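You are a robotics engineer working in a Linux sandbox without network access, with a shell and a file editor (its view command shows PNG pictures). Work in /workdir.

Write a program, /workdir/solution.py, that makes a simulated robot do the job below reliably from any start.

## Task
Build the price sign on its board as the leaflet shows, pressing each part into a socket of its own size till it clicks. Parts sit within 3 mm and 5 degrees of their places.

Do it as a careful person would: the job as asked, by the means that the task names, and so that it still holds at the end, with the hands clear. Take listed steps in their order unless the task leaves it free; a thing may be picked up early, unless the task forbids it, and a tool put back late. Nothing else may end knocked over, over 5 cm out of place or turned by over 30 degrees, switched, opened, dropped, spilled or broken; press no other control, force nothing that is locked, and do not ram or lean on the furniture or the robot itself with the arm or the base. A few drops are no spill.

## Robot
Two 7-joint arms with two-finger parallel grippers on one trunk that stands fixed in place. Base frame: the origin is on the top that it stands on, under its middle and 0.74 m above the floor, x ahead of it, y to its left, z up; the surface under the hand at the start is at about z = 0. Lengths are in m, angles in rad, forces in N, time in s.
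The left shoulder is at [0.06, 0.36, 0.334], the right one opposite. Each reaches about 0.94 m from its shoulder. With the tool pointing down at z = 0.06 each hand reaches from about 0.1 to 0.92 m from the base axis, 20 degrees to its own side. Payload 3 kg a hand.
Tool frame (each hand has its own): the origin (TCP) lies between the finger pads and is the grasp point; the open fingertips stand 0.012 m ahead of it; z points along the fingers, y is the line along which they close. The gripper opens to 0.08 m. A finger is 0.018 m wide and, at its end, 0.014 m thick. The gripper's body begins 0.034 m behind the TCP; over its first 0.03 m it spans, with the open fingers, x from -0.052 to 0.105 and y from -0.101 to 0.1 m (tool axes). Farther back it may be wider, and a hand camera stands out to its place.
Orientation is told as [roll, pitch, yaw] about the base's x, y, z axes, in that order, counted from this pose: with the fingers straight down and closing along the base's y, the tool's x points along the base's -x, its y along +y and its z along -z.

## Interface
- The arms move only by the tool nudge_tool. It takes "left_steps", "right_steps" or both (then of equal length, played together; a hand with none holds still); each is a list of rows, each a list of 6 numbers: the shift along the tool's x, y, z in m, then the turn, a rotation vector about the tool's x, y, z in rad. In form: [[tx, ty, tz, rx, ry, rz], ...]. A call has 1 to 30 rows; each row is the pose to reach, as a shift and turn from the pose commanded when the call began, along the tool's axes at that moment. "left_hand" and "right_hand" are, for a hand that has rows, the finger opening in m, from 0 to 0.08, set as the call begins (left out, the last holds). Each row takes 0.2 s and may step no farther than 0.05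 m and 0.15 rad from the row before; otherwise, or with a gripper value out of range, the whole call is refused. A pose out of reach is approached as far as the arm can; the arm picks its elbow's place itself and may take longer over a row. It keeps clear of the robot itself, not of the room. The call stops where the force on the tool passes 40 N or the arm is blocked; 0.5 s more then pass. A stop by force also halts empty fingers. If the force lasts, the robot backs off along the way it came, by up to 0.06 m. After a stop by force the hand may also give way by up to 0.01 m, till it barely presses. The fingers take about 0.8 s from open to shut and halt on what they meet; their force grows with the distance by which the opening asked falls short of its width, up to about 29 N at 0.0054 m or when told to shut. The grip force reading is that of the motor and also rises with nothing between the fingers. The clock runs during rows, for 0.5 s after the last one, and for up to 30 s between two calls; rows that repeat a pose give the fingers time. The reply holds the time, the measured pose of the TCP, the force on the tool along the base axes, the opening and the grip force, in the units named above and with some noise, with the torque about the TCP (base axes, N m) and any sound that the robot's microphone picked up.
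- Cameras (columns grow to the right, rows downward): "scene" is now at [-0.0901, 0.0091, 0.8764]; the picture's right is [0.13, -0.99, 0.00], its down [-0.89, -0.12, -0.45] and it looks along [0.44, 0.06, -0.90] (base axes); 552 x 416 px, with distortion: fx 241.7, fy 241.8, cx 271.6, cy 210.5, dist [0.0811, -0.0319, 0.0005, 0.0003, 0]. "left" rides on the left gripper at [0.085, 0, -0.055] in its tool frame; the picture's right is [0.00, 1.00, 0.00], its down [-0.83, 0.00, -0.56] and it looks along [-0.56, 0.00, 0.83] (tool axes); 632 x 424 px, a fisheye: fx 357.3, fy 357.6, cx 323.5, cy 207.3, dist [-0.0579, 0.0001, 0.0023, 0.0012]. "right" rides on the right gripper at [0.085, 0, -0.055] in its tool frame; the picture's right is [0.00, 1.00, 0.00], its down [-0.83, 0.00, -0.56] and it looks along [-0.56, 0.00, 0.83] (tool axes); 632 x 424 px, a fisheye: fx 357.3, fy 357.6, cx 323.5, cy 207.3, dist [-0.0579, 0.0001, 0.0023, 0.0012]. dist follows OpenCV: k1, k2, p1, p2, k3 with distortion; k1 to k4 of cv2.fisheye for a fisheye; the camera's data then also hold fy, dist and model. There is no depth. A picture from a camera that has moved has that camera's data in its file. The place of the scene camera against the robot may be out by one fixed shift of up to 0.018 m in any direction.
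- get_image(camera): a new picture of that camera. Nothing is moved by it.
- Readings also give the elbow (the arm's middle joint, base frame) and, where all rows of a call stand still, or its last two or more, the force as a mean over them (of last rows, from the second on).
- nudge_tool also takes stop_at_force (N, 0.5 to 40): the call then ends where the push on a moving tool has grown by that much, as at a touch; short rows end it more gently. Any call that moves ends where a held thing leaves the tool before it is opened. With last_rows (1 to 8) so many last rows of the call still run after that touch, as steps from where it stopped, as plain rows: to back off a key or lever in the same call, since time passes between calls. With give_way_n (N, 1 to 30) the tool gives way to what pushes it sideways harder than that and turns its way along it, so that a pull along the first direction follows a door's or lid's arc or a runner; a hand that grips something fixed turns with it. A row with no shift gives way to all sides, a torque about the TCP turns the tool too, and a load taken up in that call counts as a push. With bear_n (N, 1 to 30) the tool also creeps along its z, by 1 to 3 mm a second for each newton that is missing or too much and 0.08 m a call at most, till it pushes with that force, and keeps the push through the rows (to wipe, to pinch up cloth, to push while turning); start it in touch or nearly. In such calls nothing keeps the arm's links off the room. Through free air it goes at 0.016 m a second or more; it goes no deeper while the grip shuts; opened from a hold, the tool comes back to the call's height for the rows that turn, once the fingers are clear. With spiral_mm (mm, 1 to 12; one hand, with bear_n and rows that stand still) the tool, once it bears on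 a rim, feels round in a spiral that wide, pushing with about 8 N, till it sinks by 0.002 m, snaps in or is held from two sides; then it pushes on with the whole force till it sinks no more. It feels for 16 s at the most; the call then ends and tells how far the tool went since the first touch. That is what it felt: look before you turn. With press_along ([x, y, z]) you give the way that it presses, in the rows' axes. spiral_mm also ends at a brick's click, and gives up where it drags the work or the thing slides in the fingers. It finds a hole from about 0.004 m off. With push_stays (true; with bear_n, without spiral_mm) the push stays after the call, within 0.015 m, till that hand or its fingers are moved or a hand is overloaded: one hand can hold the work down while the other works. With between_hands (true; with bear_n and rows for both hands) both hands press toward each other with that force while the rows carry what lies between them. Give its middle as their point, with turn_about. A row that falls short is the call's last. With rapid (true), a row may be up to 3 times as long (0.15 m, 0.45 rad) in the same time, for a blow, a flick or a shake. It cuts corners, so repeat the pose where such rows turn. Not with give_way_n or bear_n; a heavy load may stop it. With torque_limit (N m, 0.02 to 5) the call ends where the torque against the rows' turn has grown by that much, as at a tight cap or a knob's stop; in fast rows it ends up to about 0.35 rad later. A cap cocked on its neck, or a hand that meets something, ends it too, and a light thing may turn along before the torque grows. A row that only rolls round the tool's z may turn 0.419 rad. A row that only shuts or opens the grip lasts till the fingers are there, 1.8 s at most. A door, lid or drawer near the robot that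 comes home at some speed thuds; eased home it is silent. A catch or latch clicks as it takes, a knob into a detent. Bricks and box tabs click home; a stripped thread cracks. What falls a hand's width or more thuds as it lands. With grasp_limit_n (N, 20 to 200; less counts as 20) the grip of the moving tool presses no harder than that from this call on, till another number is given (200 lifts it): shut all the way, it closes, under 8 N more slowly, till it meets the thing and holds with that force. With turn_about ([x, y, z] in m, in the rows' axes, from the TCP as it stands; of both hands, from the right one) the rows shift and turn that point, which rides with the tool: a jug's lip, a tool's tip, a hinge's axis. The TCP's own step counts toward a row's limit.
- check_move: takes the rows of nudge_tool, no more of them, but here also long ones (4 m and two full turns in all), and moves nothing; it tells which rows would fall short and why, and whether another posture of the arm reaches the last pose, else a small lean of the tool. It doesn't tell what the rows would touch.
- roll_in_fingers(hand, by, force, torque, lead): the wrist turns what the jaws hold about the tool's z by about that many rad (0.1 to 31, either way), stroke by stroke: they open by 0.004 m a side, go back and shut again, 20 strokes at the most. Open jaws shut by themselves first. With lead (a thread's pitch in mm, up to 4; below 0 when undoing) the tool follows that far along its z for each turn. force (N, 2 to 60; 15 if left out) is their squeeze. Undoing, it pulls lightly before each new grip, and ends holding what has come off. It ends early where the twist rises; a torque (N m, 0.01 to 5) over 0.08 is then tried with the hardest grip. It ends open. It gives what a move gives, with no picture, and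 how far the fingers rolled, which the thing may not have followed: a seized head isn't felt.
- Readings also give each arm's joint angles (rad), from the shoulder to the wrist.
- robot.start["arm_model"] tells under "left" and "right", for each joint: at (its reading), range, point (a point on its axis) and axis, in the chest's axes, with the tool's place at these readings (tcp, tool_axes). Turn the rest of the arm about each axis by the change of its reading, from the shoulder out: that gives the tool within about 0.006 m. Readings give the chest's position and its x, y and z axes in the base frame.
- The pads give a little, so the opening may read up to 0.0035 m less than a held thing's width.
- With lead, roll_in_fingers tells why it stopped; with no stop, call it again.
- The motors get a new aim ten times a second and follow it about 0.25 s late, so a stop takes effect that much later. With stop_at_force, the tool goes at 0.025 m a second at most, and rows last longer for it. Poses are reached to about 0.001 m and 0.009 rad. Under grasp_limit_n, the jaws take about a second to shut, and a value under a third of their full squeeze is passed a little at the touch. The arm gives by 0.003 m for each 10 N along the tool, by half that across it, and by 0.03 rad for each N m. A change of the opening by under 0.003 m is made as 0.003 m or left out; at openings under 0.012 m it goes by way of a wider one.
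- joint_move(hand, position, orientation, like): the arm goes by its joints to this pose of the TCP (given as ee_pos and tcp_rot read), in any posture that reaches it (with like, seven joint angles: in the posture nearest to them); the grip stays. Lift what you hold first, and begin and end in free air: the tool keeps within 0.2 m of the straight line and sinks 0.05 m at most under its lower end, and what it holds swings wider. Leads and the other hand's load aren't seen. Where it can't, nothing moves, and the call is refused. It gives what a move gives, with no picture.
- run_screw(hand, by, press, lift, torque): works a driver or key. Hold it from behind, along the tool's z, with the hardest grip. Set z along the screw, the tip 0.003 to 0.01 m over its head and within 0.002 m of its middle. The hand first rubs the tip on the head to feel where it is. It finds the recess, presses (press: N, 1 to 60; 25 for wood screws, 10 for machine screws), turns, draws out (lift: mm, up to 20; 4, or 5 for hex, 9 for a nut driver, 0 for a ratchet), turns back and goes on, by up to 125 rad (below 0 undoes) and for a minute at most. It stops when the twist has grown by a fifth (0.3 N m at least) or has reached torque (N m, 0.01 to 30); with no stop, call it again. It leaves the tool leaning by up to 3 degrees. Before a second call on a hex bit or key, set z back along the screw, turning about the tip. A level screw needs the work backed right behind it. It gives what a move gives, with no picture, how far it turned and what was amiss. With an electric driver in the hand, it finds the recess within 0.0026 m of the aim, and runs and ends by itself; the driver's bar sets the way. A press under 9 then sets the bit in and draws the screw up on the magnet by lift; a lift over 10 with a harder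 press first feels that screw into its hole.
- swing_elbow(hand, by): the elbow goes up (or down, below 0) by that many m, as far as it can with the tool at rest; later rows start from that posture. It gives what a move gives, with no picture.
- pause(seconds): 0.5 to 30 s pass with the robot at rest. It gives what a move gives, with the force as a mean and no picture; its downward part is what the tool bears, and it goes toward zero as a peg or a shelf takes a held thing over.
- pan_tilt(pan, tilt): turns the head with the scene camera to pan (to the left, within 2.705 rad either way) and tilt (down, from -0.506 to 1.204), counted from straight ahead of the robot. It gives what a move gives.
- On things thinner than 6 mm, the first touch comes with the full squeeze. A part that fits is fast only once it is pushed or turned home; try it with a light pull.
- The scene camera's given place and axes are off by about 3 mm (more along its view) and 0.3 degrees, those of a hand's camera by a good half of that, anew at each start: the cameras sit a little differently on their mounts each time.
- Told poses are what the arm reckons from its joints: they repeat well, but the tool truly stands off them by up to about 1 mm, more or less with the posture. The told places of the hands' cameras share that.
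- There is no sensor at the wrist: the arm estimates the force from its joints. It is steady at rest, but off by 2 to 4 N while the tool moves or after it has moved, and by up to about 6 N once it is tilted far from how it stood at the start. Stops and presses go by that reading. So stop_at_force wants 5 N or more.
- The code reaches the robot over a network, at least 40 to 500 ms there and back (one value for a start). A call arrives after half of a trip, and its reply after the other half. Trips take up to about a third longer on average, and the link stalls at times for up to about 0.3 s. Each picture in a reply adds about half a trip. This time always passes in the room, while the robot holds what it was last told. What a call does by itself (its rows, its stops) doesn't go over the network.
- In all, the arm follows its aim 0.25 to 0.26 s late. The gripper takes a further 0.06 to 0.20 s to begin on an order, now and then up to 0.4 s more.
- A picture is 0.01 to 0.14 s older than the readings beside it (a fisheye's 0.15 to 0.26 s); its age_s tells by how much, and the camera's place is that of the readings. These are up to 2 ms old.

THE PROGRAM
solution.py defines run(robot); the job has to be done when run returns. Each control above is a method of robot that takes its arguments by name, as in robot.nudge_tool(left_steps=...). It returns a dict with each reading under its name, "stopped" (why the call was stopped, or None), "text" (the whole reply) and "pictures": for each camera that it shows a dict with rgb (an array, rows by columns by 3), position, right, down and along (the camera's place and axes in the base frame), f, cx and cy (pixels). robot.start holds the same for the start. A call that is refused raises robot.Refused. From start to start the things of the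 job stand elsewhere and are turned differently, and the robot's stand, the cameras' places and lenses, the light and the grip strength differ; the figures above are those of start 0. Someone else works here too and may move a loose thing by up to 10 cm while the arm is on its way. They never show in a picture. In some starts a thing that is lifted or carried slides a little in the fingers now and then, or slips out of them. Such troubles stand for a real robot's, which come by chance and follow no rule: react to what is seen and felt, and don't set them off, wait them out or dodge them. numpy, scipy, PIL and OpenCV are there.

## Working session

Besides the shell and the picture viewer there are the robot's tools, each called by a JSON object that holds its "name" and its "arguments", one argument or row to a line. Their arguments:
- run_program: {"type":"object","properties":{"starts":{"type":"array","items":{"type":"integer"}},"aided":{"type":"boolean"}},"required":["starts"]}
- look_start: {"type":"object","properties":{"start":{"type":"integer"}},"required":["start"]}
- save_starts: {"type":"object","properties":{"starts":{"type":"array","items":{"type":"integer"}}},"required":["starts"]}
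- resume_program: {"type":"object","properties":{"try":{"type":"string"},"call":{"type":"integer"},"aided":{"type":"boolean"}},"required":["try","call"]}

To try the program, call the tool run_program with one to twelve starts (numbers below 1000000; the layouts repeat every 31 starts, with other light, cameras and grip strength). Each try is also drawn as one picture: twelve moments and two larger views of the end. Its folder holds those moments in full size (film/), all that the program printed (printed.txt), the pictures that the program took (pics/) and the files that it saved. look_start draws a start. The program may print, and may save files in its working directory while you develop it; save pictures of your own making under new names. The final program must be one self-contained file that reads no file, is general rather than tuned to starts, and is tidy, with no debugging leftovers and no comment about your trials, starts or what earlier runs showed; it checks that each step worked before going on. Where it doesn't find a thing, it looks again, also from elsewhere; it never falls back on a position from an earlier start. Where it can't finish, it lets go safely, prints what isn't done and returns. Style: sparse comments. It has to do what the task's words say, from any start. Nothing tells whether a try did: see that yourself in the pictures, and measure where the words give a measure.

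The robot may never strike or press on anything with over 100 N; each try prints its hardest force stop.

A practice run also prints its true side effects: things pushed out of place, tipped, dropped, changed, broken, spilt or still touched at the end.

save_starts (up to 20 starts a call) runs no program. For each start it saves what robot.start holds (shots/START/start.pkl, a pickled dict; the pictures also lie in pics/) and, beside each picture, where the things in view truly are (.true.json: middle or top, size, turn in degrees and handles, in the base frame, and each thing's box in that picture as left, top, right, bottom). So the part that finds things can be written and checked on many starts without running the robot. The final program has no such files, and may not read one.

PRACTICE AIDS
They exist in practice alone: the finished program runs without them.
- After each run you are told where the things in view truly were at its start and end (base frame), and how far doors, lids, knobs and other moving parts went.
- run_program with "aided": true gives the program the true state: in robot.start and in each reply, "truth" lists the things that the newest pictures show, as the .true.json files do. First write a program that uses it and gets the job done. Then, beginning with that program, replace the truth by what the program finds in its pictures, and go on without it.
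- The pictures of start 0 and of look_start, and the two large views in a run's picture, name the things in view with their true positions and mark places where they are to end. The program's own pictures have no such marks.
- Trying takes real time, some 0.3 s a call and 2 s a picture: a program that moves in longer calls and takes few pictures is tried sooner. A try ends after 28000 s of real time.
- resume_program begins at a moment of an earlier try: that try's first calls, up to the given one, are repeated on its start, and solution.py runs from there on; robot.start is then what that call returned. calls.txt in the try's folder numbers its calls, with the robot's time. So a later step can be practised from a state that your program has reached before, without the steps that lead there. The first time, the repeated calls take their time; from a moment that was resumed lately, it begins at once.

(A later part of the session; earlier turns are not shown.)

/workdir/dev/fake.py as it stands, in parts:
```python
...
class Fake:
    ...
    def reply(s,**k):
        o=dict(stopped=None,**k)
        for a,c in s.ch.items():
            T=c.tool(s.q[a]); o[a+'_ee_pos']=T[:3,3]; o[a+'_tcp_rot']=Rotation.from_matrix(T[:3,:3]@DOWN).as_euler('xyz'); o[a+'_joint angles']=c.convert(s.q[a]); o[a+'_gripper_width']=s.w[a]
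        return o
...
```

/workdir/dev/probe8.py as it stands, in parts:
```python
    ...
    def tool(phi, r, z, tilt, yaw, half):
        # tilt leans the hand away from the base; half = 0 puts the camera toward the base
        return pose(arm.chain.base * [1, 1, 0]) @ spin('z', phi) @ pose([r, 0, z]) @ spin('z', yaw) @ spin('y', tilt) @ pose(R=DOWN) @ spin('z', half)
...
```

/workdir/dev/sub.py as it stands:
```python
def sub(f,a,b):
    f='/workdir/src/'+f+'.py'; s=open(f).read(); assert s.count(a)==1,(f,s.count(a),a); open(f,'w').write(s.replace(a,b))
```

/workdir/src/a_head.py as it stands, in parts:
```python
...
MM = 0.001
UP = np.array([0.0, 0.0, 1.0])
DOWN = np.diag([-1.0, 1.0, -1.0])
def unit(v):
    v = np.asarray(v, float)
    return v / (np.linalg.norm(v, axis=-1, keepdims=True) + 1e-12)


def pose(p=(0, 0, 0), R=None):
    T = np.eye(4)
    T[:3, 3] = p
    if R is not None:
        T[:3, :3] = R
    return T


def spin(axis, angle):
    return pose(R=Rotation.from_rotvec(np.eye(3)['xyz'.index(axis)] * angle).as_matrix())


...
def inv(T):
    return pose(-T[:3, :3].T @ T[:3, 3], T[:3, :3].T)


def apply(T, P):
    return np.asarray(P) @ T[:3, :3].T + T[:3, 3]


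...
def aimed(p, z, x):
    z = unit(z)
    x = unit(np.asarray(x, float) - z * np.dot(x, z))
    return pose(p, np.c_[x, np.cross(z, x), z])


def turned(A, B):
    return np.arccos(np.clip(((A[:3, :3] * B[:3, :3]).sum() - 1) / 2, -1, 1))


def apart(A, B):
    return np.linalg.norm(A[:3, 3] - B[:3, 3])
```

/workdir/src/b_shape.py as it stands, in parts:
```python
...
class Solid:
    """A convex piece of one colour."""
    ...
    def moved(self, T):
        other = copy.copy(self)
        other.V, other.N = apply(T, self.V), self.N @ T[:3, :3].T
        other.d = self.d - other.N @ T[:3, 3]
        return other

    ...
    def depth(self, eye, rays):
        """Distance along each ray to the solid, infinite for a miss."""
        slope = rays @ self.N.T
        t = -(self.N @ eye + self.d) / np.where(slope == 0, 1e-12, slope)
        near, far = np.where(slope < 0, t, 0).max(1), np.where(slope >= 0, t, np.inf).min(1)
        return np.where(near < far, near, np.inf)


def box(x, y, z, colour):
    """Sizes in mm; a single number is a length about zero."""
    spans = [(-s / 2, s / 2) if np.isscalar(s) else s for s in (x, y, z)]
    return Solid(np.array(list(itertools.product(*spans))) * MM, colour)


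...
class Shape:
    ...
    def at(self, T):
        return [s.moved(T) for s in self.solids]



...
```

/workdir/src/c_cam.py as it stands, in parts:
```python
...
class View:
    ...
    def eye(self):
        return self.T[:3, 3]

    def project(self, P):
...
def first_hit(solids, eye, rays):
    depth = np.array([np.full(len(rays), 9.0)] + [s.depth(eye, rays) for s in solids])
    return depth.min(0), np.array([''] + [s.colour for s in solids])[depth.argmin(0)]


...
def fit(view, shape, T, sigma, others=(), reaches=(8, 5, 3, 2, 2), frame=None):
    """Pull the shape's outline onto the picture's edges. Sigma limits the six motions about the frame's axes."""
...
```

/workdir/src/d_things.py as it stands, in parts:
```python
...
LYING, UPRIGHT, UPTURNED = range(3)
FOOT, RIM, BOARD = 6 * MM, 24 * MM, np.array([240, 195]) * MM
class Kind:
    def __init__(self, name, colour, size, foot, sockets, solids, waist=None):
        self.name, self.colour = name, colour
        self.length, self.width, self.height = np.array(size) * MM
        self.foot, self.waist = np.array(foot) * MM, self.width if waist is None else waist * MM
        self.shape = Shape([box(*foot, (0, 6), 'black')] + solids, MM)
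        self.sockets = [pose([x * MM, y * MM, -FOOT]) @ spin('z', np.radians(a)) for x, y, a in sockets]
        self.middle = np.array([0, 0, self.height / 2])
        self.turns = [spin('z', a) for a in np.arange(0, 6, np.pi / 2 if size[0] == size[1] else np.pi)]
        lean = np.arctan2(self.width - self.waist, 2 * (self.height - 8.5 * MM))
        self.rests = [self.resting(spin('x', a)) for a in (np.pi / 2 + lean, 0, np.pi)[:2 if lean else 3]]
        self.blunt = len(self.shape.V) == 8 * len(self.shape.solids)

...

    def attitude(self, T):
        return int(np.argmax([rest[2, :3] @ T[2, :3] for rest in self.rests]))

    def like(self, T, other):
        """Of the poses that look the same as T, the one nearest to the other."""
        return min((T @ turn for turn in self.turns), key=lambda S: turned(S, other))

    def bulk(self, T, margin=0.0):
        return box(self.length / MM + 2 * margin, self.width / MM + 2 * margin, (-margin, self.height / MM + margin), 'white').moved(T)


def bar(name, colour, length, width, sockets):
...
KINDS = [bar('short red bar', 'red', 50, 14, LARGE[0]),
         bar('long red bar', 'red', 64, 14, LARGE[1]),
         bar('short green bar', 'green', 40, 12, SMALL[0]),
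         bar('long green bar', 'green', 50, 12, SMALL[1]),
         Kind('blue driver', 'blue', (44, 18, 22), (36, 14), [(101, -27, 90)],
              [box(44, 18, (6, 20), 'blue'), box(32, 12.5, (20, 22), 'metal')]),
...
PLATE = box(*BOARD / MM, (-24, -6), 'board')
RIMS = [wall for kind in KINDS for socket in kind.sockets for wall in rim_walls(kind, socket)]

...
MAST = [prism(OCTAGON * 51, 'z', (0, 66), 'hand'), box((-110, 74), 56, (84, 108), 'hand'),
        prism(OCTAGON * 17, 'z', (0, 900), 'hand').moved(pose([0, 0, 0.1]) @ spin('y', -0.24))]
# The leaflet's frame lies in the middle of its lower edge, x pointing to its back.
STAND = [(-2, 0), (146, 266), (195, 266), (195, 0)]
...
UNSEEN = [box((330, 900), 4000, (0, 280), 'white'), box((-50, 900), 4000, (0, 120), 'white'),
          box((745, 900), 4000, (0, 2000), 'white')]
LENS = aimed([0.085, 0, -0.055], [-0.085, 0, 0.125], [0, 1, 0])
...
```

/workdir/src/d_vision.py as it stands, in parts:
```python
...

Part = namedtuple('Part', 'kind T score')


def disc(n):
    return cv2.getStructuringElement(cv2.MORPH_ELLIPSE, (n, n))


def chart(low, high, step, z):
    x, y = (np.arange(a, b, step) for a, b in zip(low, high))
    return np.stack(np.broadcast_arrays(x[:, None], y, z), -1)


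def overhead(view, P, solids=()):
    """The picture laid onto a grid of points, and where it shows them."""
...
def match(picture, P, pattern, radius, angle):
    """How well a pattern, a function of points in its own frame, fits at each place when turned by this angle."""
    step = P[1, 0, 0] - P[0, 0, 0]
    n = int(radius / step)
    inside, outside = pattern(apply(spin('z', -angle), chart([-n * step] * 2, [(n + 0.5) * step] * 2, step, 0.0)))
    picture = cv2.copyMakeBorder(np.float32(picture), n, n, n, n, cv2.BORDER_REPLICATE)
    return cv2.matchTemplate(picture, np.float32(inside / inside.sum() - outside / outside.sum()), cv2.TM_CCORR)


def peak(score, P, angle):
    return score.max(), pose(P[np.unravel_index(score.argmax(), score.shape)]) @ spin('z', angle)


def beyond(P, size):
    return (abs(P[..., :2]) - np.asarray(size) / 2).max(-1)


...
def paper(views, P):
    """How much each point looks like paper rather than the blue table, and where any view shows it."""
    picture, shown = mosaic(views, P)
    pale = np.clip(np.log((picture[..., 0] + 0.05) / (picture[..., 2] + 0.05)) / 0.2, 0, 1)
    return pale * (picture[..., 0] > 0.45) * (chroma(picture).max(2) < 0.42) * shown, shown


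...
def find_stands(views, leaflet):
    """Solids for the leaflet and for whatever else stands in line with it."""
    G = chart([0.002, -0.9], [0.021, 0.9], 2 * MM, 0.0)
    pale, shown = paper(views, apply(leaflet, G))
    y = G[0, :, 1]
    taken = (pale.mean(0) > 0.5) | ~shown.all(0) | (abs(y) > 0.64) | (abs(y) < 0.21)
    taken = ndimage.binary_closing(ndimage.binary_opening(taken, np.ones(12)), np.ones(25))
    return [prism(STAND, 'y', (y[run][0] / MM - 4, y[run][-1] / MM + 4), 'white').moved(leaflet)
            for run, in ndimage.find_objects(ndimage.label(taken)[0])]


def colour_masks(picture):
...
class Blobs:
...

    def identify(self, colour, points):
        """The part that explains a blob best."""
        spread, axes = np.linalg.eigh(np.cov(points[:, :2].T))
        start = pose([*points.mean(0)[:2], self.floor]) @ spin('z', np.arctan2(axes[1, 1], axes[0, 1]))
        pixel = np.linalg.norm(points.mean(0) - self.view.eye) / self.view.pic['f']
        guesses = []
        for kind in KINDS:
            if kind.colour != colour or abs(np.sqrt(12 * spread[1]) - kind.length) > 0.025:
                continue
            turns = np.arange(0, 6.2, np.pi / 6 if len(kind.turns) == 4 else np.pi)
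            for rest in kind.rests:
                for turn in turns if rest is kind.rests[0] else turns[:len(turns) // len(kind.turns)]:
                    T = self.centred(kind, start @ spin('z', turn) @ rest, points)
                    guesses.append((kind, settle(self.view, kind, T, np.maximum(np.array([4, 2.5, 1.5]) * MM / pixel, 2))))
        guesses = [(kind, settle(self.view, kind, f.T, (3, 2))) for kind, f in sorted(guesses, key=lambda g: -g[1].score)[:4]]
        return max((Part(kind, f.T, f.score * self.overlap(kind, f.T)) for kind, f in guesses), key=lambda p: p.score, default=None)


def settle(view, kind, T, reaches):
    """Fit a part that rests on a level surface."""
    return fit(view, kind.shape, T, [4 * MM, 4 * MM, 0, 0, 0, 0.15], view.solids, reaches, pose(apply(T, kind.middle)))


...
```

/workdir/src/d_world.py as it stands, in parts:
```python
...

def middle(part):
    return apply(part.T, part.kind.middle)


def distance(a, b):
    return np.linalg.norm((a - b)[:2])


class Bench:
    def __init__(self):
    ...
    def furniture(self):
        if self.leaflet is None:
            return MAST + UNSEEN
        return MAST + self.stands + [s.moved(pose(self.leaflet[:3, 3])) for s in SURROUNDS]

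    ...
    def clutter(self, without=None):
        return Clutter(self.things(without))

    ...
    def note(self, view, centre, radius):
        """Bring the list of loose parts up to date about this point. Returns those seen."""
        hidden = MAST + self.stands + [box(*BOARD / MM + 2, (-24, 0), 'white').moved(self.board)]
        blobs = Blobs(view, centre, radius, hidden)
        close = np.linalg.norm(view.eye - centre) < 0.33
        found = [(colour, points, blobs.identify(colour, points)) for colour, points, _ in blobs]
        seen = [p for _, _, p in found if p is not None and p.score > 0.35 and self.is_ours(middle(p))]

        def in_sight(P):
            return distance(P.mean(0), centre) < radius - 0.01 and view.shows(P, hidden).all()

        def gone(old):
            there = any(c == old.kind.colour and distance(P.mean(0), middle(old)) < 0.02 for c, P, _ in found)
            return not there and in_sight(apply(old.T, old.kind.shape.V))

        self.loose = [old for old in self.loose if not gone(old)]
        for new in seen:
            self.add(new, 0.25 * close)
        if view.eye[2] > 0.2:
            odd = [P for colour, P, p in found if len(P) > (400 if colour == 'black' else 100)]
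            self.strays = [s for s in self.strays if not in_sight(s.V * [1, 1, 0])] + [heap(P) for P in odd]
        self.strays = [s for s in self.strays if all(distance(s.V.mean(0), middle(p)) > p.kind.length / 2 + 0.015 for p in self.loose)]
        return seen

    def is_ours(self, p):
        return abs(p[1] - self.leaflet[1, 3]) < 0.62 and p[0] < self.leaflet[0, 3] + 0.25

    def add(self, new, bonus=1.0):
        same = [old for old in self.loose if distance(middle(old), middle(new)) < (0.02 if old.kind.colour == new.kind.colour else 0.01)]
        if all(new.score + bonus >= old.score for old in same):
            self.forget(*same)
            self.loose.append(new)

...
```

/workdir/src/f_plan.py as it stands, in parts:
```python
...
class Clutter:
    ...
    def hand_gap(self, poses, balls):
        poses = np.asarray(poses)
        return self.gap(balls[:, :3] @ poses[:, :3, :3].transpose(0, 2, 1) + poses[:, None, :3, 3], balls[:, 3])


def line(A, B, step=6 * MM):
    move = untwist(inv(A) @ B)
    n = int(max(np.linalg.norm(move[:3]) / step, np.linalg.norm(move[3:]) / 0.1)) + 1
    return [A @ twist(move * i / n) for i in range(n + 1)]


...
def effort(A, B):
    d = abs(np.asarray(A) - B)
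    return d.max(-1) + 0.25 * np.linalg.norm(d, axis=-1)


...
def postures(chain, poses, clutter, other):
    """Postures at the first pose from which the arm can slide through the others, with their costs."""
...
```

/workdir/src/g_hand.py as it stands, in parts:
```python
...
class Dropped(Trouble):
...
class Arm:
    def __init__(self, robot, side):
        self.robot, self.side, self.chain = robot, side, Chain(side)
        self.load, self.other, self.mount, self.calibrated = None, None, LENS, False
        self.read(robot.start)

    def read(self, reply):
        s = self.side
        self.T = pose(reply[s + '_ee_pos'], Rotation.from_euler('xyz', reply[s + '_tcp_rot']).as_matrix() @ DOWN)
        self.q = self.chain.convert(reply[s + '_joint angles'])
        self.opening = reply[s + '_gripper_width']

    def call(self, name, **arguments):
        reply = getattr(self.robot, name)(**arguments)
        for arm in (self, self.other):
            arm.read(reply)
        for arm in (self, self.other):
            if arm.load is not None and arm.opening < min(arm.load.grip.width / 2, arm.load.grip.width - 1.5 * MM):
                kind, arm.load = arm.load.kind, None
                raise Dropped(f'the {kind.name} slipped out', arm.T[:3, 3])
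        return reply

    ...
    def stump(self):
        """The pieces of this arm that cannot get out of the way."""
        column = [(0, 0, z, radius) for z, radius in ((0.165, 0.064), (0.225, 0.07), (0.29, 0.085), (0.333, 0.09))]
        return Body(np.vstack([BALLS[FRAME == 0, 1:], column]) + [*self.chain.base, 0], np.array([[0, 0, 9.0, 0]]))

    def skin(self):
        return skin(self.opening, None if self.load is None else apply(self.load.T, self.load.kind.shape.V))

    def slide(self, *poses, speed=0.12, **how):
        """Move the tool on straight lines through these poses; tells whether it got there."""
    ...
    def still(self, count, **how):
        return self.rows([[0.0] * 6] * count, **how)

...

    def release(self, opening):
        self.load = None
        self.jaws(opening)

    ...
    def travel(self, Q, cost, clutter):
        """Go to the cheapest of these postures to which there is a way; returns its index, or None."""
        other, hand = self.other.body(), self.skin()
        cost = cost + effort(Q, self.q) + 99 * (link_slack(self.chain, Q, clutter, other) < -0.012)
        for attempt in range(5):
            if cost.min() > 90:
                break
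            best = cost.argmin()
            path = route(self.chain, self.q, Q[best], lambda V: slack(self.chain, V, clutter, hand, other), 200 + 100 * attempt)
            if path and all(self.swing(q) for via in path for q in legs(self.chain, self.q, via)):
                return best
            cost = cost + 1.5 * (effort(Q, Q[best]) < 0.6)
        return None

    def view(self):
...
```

View /workdir/dev/m0.png

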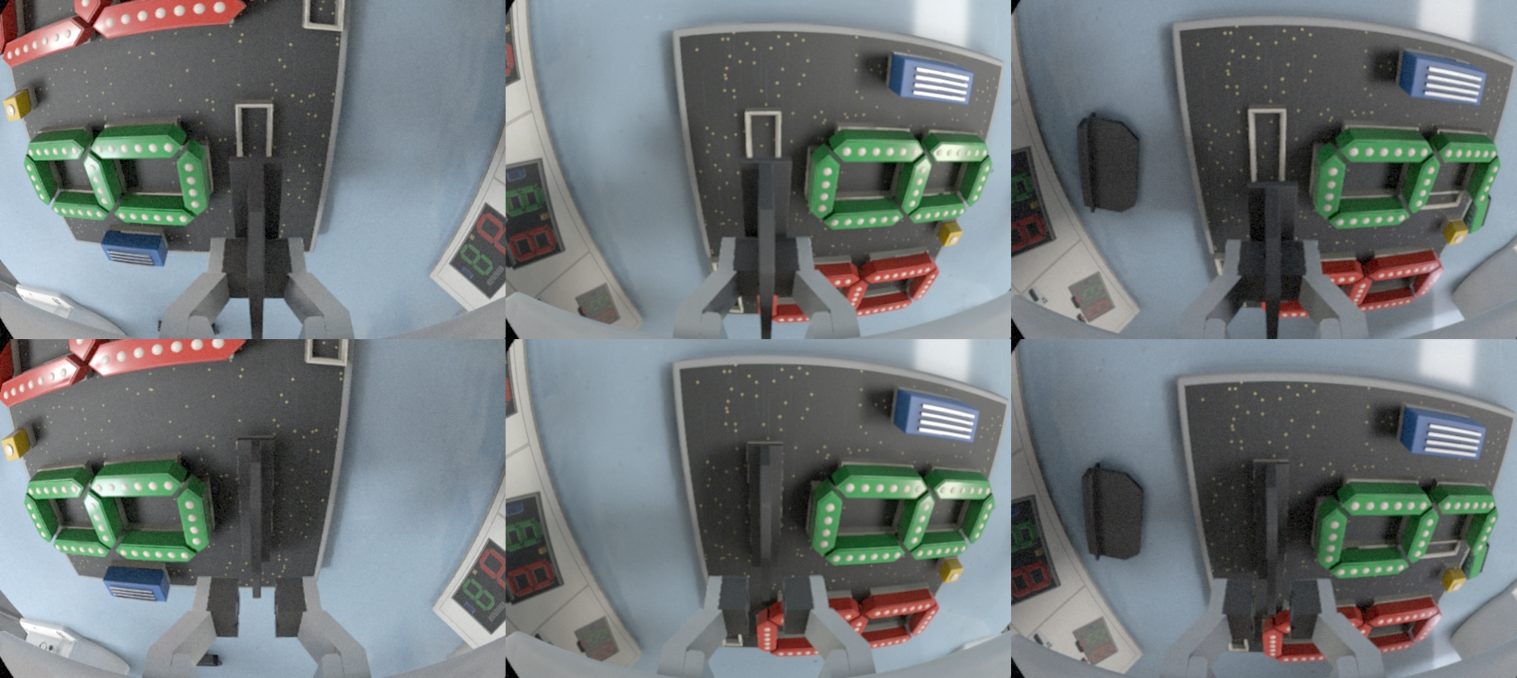

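```bash
cd /workdir; cp -r src dev/src_v1; cat > src/f_plan2.py <<'E'


# ---------------------------------------------------------------- grips
# G is the tool's pose in the part's frame.

Grip = namedtuple('Grip', 'G width gape cost')
Ways = namedtuple('Ways', 'Q cost tags')
HOVER, TIP_GAP = 0.055, 2.5 * MM


def dip(tilt):
    """How far the lowest corner of a tilted fingertip lies below the grasp point."""
    return 0.012 * np.cos(tilt) + 0.009 * abs(np.sin(tilt))


def head_grips(kind):
    """Grips from above that leave the foot free for its socket."""
    lowest = 0.0205 if kind.finned else 0.009
    sides = [(0, kind.waist, 0.0)] + [(np.pi / 2, kind.length, 0.3)] * int(kind.blunt and kind.length > kind.width)
    return [Grip(aimed([0, 0, lowest + dip(tilt)], -UP, [1, 0, 0]) @ spin('z', yaw + half) @ spin('y', tilt),
                 width, max(width + 0.01, 0.02), cost + 4 * abs(tilt))
            for tilt in (0, 0.35, -0.35) for yaw, width, cost in sides for half in (0, np.pi)]


def foot_grips(kind, attitude):
    """Grips on the ends of the foot that leave the head free for the other hand."""
    if attitude == UPTURNED:
        poses = [(aimed([0, 0, -0.0075], UP, [0, 1, 0]) @ spin('z', half), 0) for half in (0, np.pi)]
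    else:
        poses = [(aimed([0, dip(t) + TIP_GAP - kind.width / 2, 0.0045 - dip(np.pi / 2 - t)],
                        [0, -np.cos(t), np.sin(t)], [0, 0, -1]), 5 * t) for t in (0, 0.3)]
    return [Grip(G, kind.foot[0], min(kind.length + 0.008, 0.08), cost) for G, cost in poses]


def pinches(part, clutter, raises=(0,), spares=(0.014,)):
    """Grips that do to shift a part however it lies, and on whose way the fingers meet nothing else."""
    kind, out = part.kind, []
    level = aimed(middle(part), UP, part.T[:3, 0] if abs(part.T[2, 0]) < 0.9 else part.T[:3, 1])
    V = apply(inv(level) @ part.T, kind.shape.V)
    centre, size = (V.min(0) + V.max(0)) / 2, np.ptp(V, axis=0)
    for axis, off, up, tilt in itertools.product((0, 1), (0, 0.25, -0.25), raises, (0, 0.4, -0.4, 0.8, -0.8)):
        if size[axis] > 0.07 or off and (axis == 0 or kind.length < 0.03):
            continue
        under = V[:, 2].min() + kind.length * (abs(part.T[2, 0]) / 2 + off * part.T[2, 0])
        for half in (0, np.pi):
            T = aimed([0, 0, 0], -UP, np.eye(3)[1 - axis]) @ spin('z', half) @ spin('y', tilt)
            T[:3, 3] = [*(centre[:2] - 0.006 * T[:2, 2] + [off * kind.length, 0]), under + up + dip(tilt) + TIP_GAP]
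            if clutter.hand_gap([level @ T], skin(size[axis]))[0] > -MM:
                cost = abs(tilt) + 3 * abs(off) + 0.6 * (axis == 0) + 150 * up
                out += [Grip(inv(part.T) @ level @ T, size[axis], min(size[axis] + spare, 0.08), cost + 80 * (spares[0] - spare))
                        for spare in spares]
    return out


def presses(part):
    """Poses of the shut hand with its tip on the part, as grips without a width."""
    kind, solids, out = part.kind, part.kind.shape.at(part.T), []
    for along, aside in itertools.product((0, 0.3, -0.3), (0, 0.0035, -0.0035)):
        p = apply(part.T, [along * kind.length, 0, (kind.height + FOOT) / 2]) + aside * np.cross(UP, part.T[:3, 0]) + UP
        p[2] -= first_hit(solids, p, -UP[None])[0][0]
        for yaw, tilt in itertools.product(np.arange(24) * np.pi / 12, (0, 0.5, -0.45, 0.8, 0.95)):
            T = pose(p) @ spin('z', yaw) @ spin('y', tilt) @ pose(R=DOWN) @ pose([0.009 * np.sign(tilt), 0, -0.012])
            out.append(Grip(inv(part.T) @ T, 0.0, 0.0, abs(tilt) + abs(along) + 300 * abs(aside)))
    return sorted(out, key=lambda g: g.cost)


def above(T):
    """The pose back along the tool from which it comes in."""
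    return T @ pose([0, 0, -HOVER / max(-T[2, 2], 0.6)])


def gather(options):
    """Join (postures, costs, tag) triples."""
    options = [o for o in options if len(o[0])]
    if not options:
        return None
    return Ways(np.vstack([o[0] for o in options]), np.concatenate([o[1] for o in options]), [o[2] for o in options for _ in o[0]])


def approach(arm, poses, opening, clutter):
    """Postures at the first pose from which the hand slides clear of all things through the others, with their costs."""
    def path(step):
        return poses[:1] + [T for A, B in zip(poses, poses[1:]) for T in line(A, B, step)[1:]]

    end, hand = poses[-1], skin(opening)
    if apart(end, pose(arm.chain.base)) > 0.95 or clutter.hand_gap(poses, hand).min() < 0 or clutter.hand_gap(path(0.012), hand).min() < 0:
        return np.zeros((0, 7)), np.zeros(0)
    Q, cost = postures(arm.chain, path(0.03), clutter, arm.other.stump())
    snags = sum(apart(poses[0], T) < 0.015 and turned(poses[0], T) < 0.2 for T in arm.snags)
    return Q, cost + 2.5 * max(-arm.chain.sign * end[1, 3], 0) + 2 * snags
E
cd dev; python3 - <<'E'
from sub import sub
sub('d_things',"""        self.foot, self.waist = np.array(foot) * MM, self.width if waist is None else waist * MM
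""","""        self.foot, self.finned = np.array(foot) * MM, waist is not None
        self.waist = waist * MM if self.finned else self.width
""")
sub('d_things',"""
    def bulk(self, T, margin=0.0):
        return box(self.length / MM + 2 * margin, self.width / MM + 2 * margin, (-margin, self.height / MM + margin), 'white').moved(T)
""","")
sub('d_things',"""# The leaflet's frame""","""ARM_FEET = [Solid([(0.06 + r * np.cos(a), y + r * np.sin(a), z) for a in np.arange(16) * np.pi / 8
                   for r, z in ((0.089, 0), (0.102, 0.035), (0.102, 0.125))], 'hand') for y in (-0.36, 0.36)]
# The leaflet's frame""")
sub('d_things',"""RIMS = [wall""","""HANDLE = KINDS[3].sockets[1]
RIMS = [wall""")
sub('d_world',"return MAST + UNSEEN","return MAST + ARM_FEET + UNSEEN")
sub('d_world',"return MAST + self.stands + [s.moved","return MAST + ARM_FEET + self.stands + [s.moved")
sub('d_world',"blobs.identify(colour, points)) for","blobs.identify(colour, points, self.loose)) for")
sub('d_world',"abs(p[1] - self.leaflet[1, 3]) < 0.62","abs(p[1] - self.leaflet[1, 3]) < 0.585")
sub('d_world',"""        same = [old for old in self.loose if distance(middle(old), middle(new)) < (0.02 if old.kind.colour == new.kind.colour else 0.01)]
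""","""        reach = max(0.02, 0.45 * new.kind.length * new.kind.finned)
        same = [old for old in self.loose if distance(middle(old), middle(new)) < (reach if old.kind.colour == new.kind.colour else 0.01)]
""")
sub('d_world',"""    def is_ours(self, p):""",'''    def find_askew(self, view, kind):
        """A part of this kind that no known thing accounts for, such as one that fell on the board, or None."""
        known = [s for k, S in self.seated for s in k.shape.at(self.board @ S)] + [PLATE.moved(self.board)]
        known += [s for p in self.loose if p.score > 0.5 for s in p.kind.shape.at(p.T)]
        centre = view.ground([view.size / 2])[0, :2]
        P = chart(centre - 0.19, centre + 0.19, 1.5 * MM, 0.03)
        picture, shown = overhead(view, P, MAST + self.stands)
        seen = (picture.max(2) < 0.6 if kind.finned else colour_masks(picture)[kind.colour]) & shown
        rims = [s.moved(self.board) for s in RIMS] if kind.finned else []
        own = np.zeros_like(seen)
        own[seen] = np.isin(first_hit(known + rims, view.eye, unit(P[seen] - view.eye))[1], [kind.colour] + ['board'] * kind.finned)
        odd = seen & (cv2.dilate(np.uint8(own), disc(1 if kind.finned else 5)) == 0)
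        size = (kind.length - 0.004, kind.height if kind.finned else kind.waist - 0.002)

        def footprint(G):
            return beyond(G, size) < 0

        found = []
        for angle in np.arange(0, np.pi, 0.1):
            covered, new = (match(mask, P, footprint, kind.length * 0.6, angle) for mask in (seen, odd))
            found.append(peak((covered + new) * (covered > 0.8) * (new > (0.08 if kind.finned else 0.3)), P, angle))
        score, T = max(found, key=lambda f: f[0])
        if score == 0 or not self.is_ours(T[:3, 3]):
            return None
        return self.lay(view, kind, T, known + [s.moved(self.board) for s in RIMS])

    @staticmethod
    def lay(view, kind, seen, below):
        """The part whose top is seen at this pose, as it would rest on the solids below it."""
        along, T = np.linspace(-0.45, 0.45, 15) * kind.length, seen
        for _ in range(2):
            grid = apply(T, [(x, y, 0) for x in along for y in (-0.004, 0, 0.004)]) * [1, 1, 0]
            ground = np.maximum(9 - first_hit(below, grid.mean(0) + 9 * UP, unit(grid - grid.mean(0) - 9 * UP))[0], 0).reshape(-1, 3).max(1)
            slope = min(np.linspace(-0.8, 0.8, 33), key=lambda k: (ground - k * along).max() + 0.001 * abs(k))
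            base = (ground - slope * along).max()
            top = view.ground(view.project(seen[:3, 3]), base + 0.7 * kind.width)[0]
            T = pose([*top[:2], base], seen[:3, :3])
        guesses = [T @ spin('y', -np.arctan(slope)) @ spin('z', half) @ kind.rests[LYING] for half in (0, np.pi)]
        if kind.finned:
            return Part(kind, guesses[0], 0.0)
        sigma = [3 * MM, 3 * MM, 3 * MM, 0.3, 0.15, 0.1]
        fits = [fit(view, kind.shape, G, sigma, view.solids + below, frame=pose(apply(G, kind.middle), seen[:3, :3])) for G in guesses]
        best = max(fits, key=lambda f: f.score)
        return Part(kind, best.T if best.score > 0.5 else guesses[0], 0.0)

    def behind(self, eye, P):
        """The share of these points that an eye sees against the dark board."""
        return np.isfinite(box(*BOARD / MM + 20, (-24, 12), 'board').moved(self.board).depth(eye, unit(P - eye))).mean()

    def is_ours(self, p):''')
sub('d_vision',"""    def identify(self, colour, points):
        \"\"\"The part that explains a blob best.\"\"\"""","""    def identify(self, colour, points, known):
        \"\"\"The part that explains a blob best; it may be one of the known.\"\"\"""")
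sub('d_vision',"""        guesses = []
        for kind in KINDS:
            if kind.colour != colour""","""        reaches = np.maximum(np.array([4, 2.5, 1.5]) * MM / pixel, 2)
        guesses = [(p.kind, settle(self.view, p.kind, p.kind.put(p.T), reaches)) for p in known
                   if p.kind.colour == colour and distance(middle(p), points.mean(0)) < 0.03]
        for kind in KINDS:
            if kind.colour != colour""")
sub('d_vision',"settle(self.view, kind, T, np.maximum(np.array([4, 2.5, 1.5]) * MM / pixel, 2))","settle(self.view, kind, T, reaches)")
sub('d_vision',"""Part = namedtuple('Part', 'kind T score')
""","""Part = namedtuple('Part', 'kind T score')


def middle(part):
    return apply(part.T, part.kind.middle)


def distance(a, b):
    return np.linalg.norm((a - b)[:2])
""")
sub('d_world',"""def middle(part):
    return apply(part.T, part.kind.middle)


def distance(a, b):
    return np.linalg.norm((a - b)[:2])


""","")
sub('d_things',"""    def attitude(self, T):
        return int(np.argmax([rest[2, :3] @ T[2, :3] for rest in self.rests]))
""",'''    def attitude(self, T):
        return int(np.argmax([max(rest[2, :3] @ (T @ turn)[2, :3] for turn in self.turns) for rest in self.rests]))

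    def put(self, T):
        """The pose at rest on the table that is nearest to this one."""
        rest = self.rests[self.attitude(T)]
        T = max((T @ turn for turn in self.turns), key=lambda S: rest[2, :3] @ S[2, :3])
        return aimed(apply(T, inv(rest)[:3, 3]) * [1, 1, 0], UP, T[:3, 0]) @ rest
''')
sub('d_vision',"""    inside, outside = pattern(apply(spin('z', -angle), chart([-n * step] * 2, [(n + 0.5) * step] * 2, step, 0.0)))
    picture = cv2.copyMakeBorder(np.float32(picture), n, n, n, n, cv2.BORDER_REPLICATE)
    return cv2.matchTemplate(picture, np.float32(inside / inside.sum() - outside / outside.sum()), cv2.TM_CCORR)
""","""    G = apply(spin('z', -angle), chart([-n * step] * 2, [(n + 0.5) * step] * 2, step, 0.0))
    weights = sum(sign * area / area.sum() for sign, area in zip((1, -1), pattern(G)))
    picture = cv2.copyMakeBorder(np.float32(picture), n, n, n, n, cv2.BORDER_REPLICATE)
    return cv2.matchTemplate(picture, np.float32(weights), cv2.TM_CCORR)
""")
sub('d_vision',"""How well a pattern, a function of points in its own frame, fits at each place when turned by this angle.""",
"""At each place, the picture's mean in a turned pattern's first area less that in its second, if it has one.""")
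sub('d_world',"return beyond(G, size) < 0\n","return [beyond(G, size) < 0]\n")
sub('d_vision',"""    G = chart([0.002, -0.9], [0.021, 0.9], 2 * MM, 0.0)
    pale, shown = paper(views, apply(leaflet, G))
    y = G[0, :, 1]
    taken = (pale.mean(0) > 0.5) | ~shown.all(0) | (abs(y) > 0.64) | (abs(y) < 0.21)
""","""    G = chart([0.002, -0.9], [0.021, 0.9], 2 * MM, 0.0)
    pale, shown = paper(views, apply(leaflet, G))
    table = ndimage.median_filter(paper(views, apply(leaflet, G - [0.06, 0, 0]))[0].mean(0), 75)
    y = G[0, :, 1]
    taken = (pale.mean(0) > 0.5 + 0.45 * table) | ~shown.all(0) | (abs(y) > 0.64) | (abs(y) < 0.21)
""")
sub('g_hand',"""        self.load, self.other, self.mount, self.calibrated = None, None, LENS, False
""","""        self.load, self.other, self.mount, self.calibrated = None, None, LENS, False
        self.clicked, self.snags = False, []
""")
sub('g_hand',"""        self.opening = reply[s + '_gripper_width']
""","""        self.opening, self.force = reply[s + '_gripper_width'], np.array(reply[s + '_force'])
""")
sub('g_hand',"""        for arm in (self, self.other):
            arm.read(reply)
""","""        self.clicked |= any(word in str(reply.get('heard')) for word in ('snap', 'click'))
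        for arm in (self, self.other):
            arm.read(reply)
""")
sub('g_hand',"""                raise Dropped(f'the {kind.name} slipped out', arm.T[:3, 3])""","""                raise Dropped(f'the {kind.name} slipped out', arm.T[:3, 3] * [1, 1, 0])""")
sub('g_hand',"""            cost = cost + 1.5 * (effort(Q, Q[best]) < 0.6)
""","""            cost = cost + 1.5 * (effort(Q, Q[best]) < 0.6)
            self.snags += [self.chain.tool(Q[best])] * (attempt == 0)
""")
sub('g_hand',"""    def release(self, opening):""",'''    def bear(self, force, *poses, **how):
        """Press down with this force, on the spot or on the way through these poses."""
        how.update(bear_n=force, press_along=(-self.T[2, :3]).tolist())
        return self.slide(*poses, speed=0.05, **how) if poses else self.still(3, **how)

    def release(self, opening):''')
E
```

```text
(no output)
```

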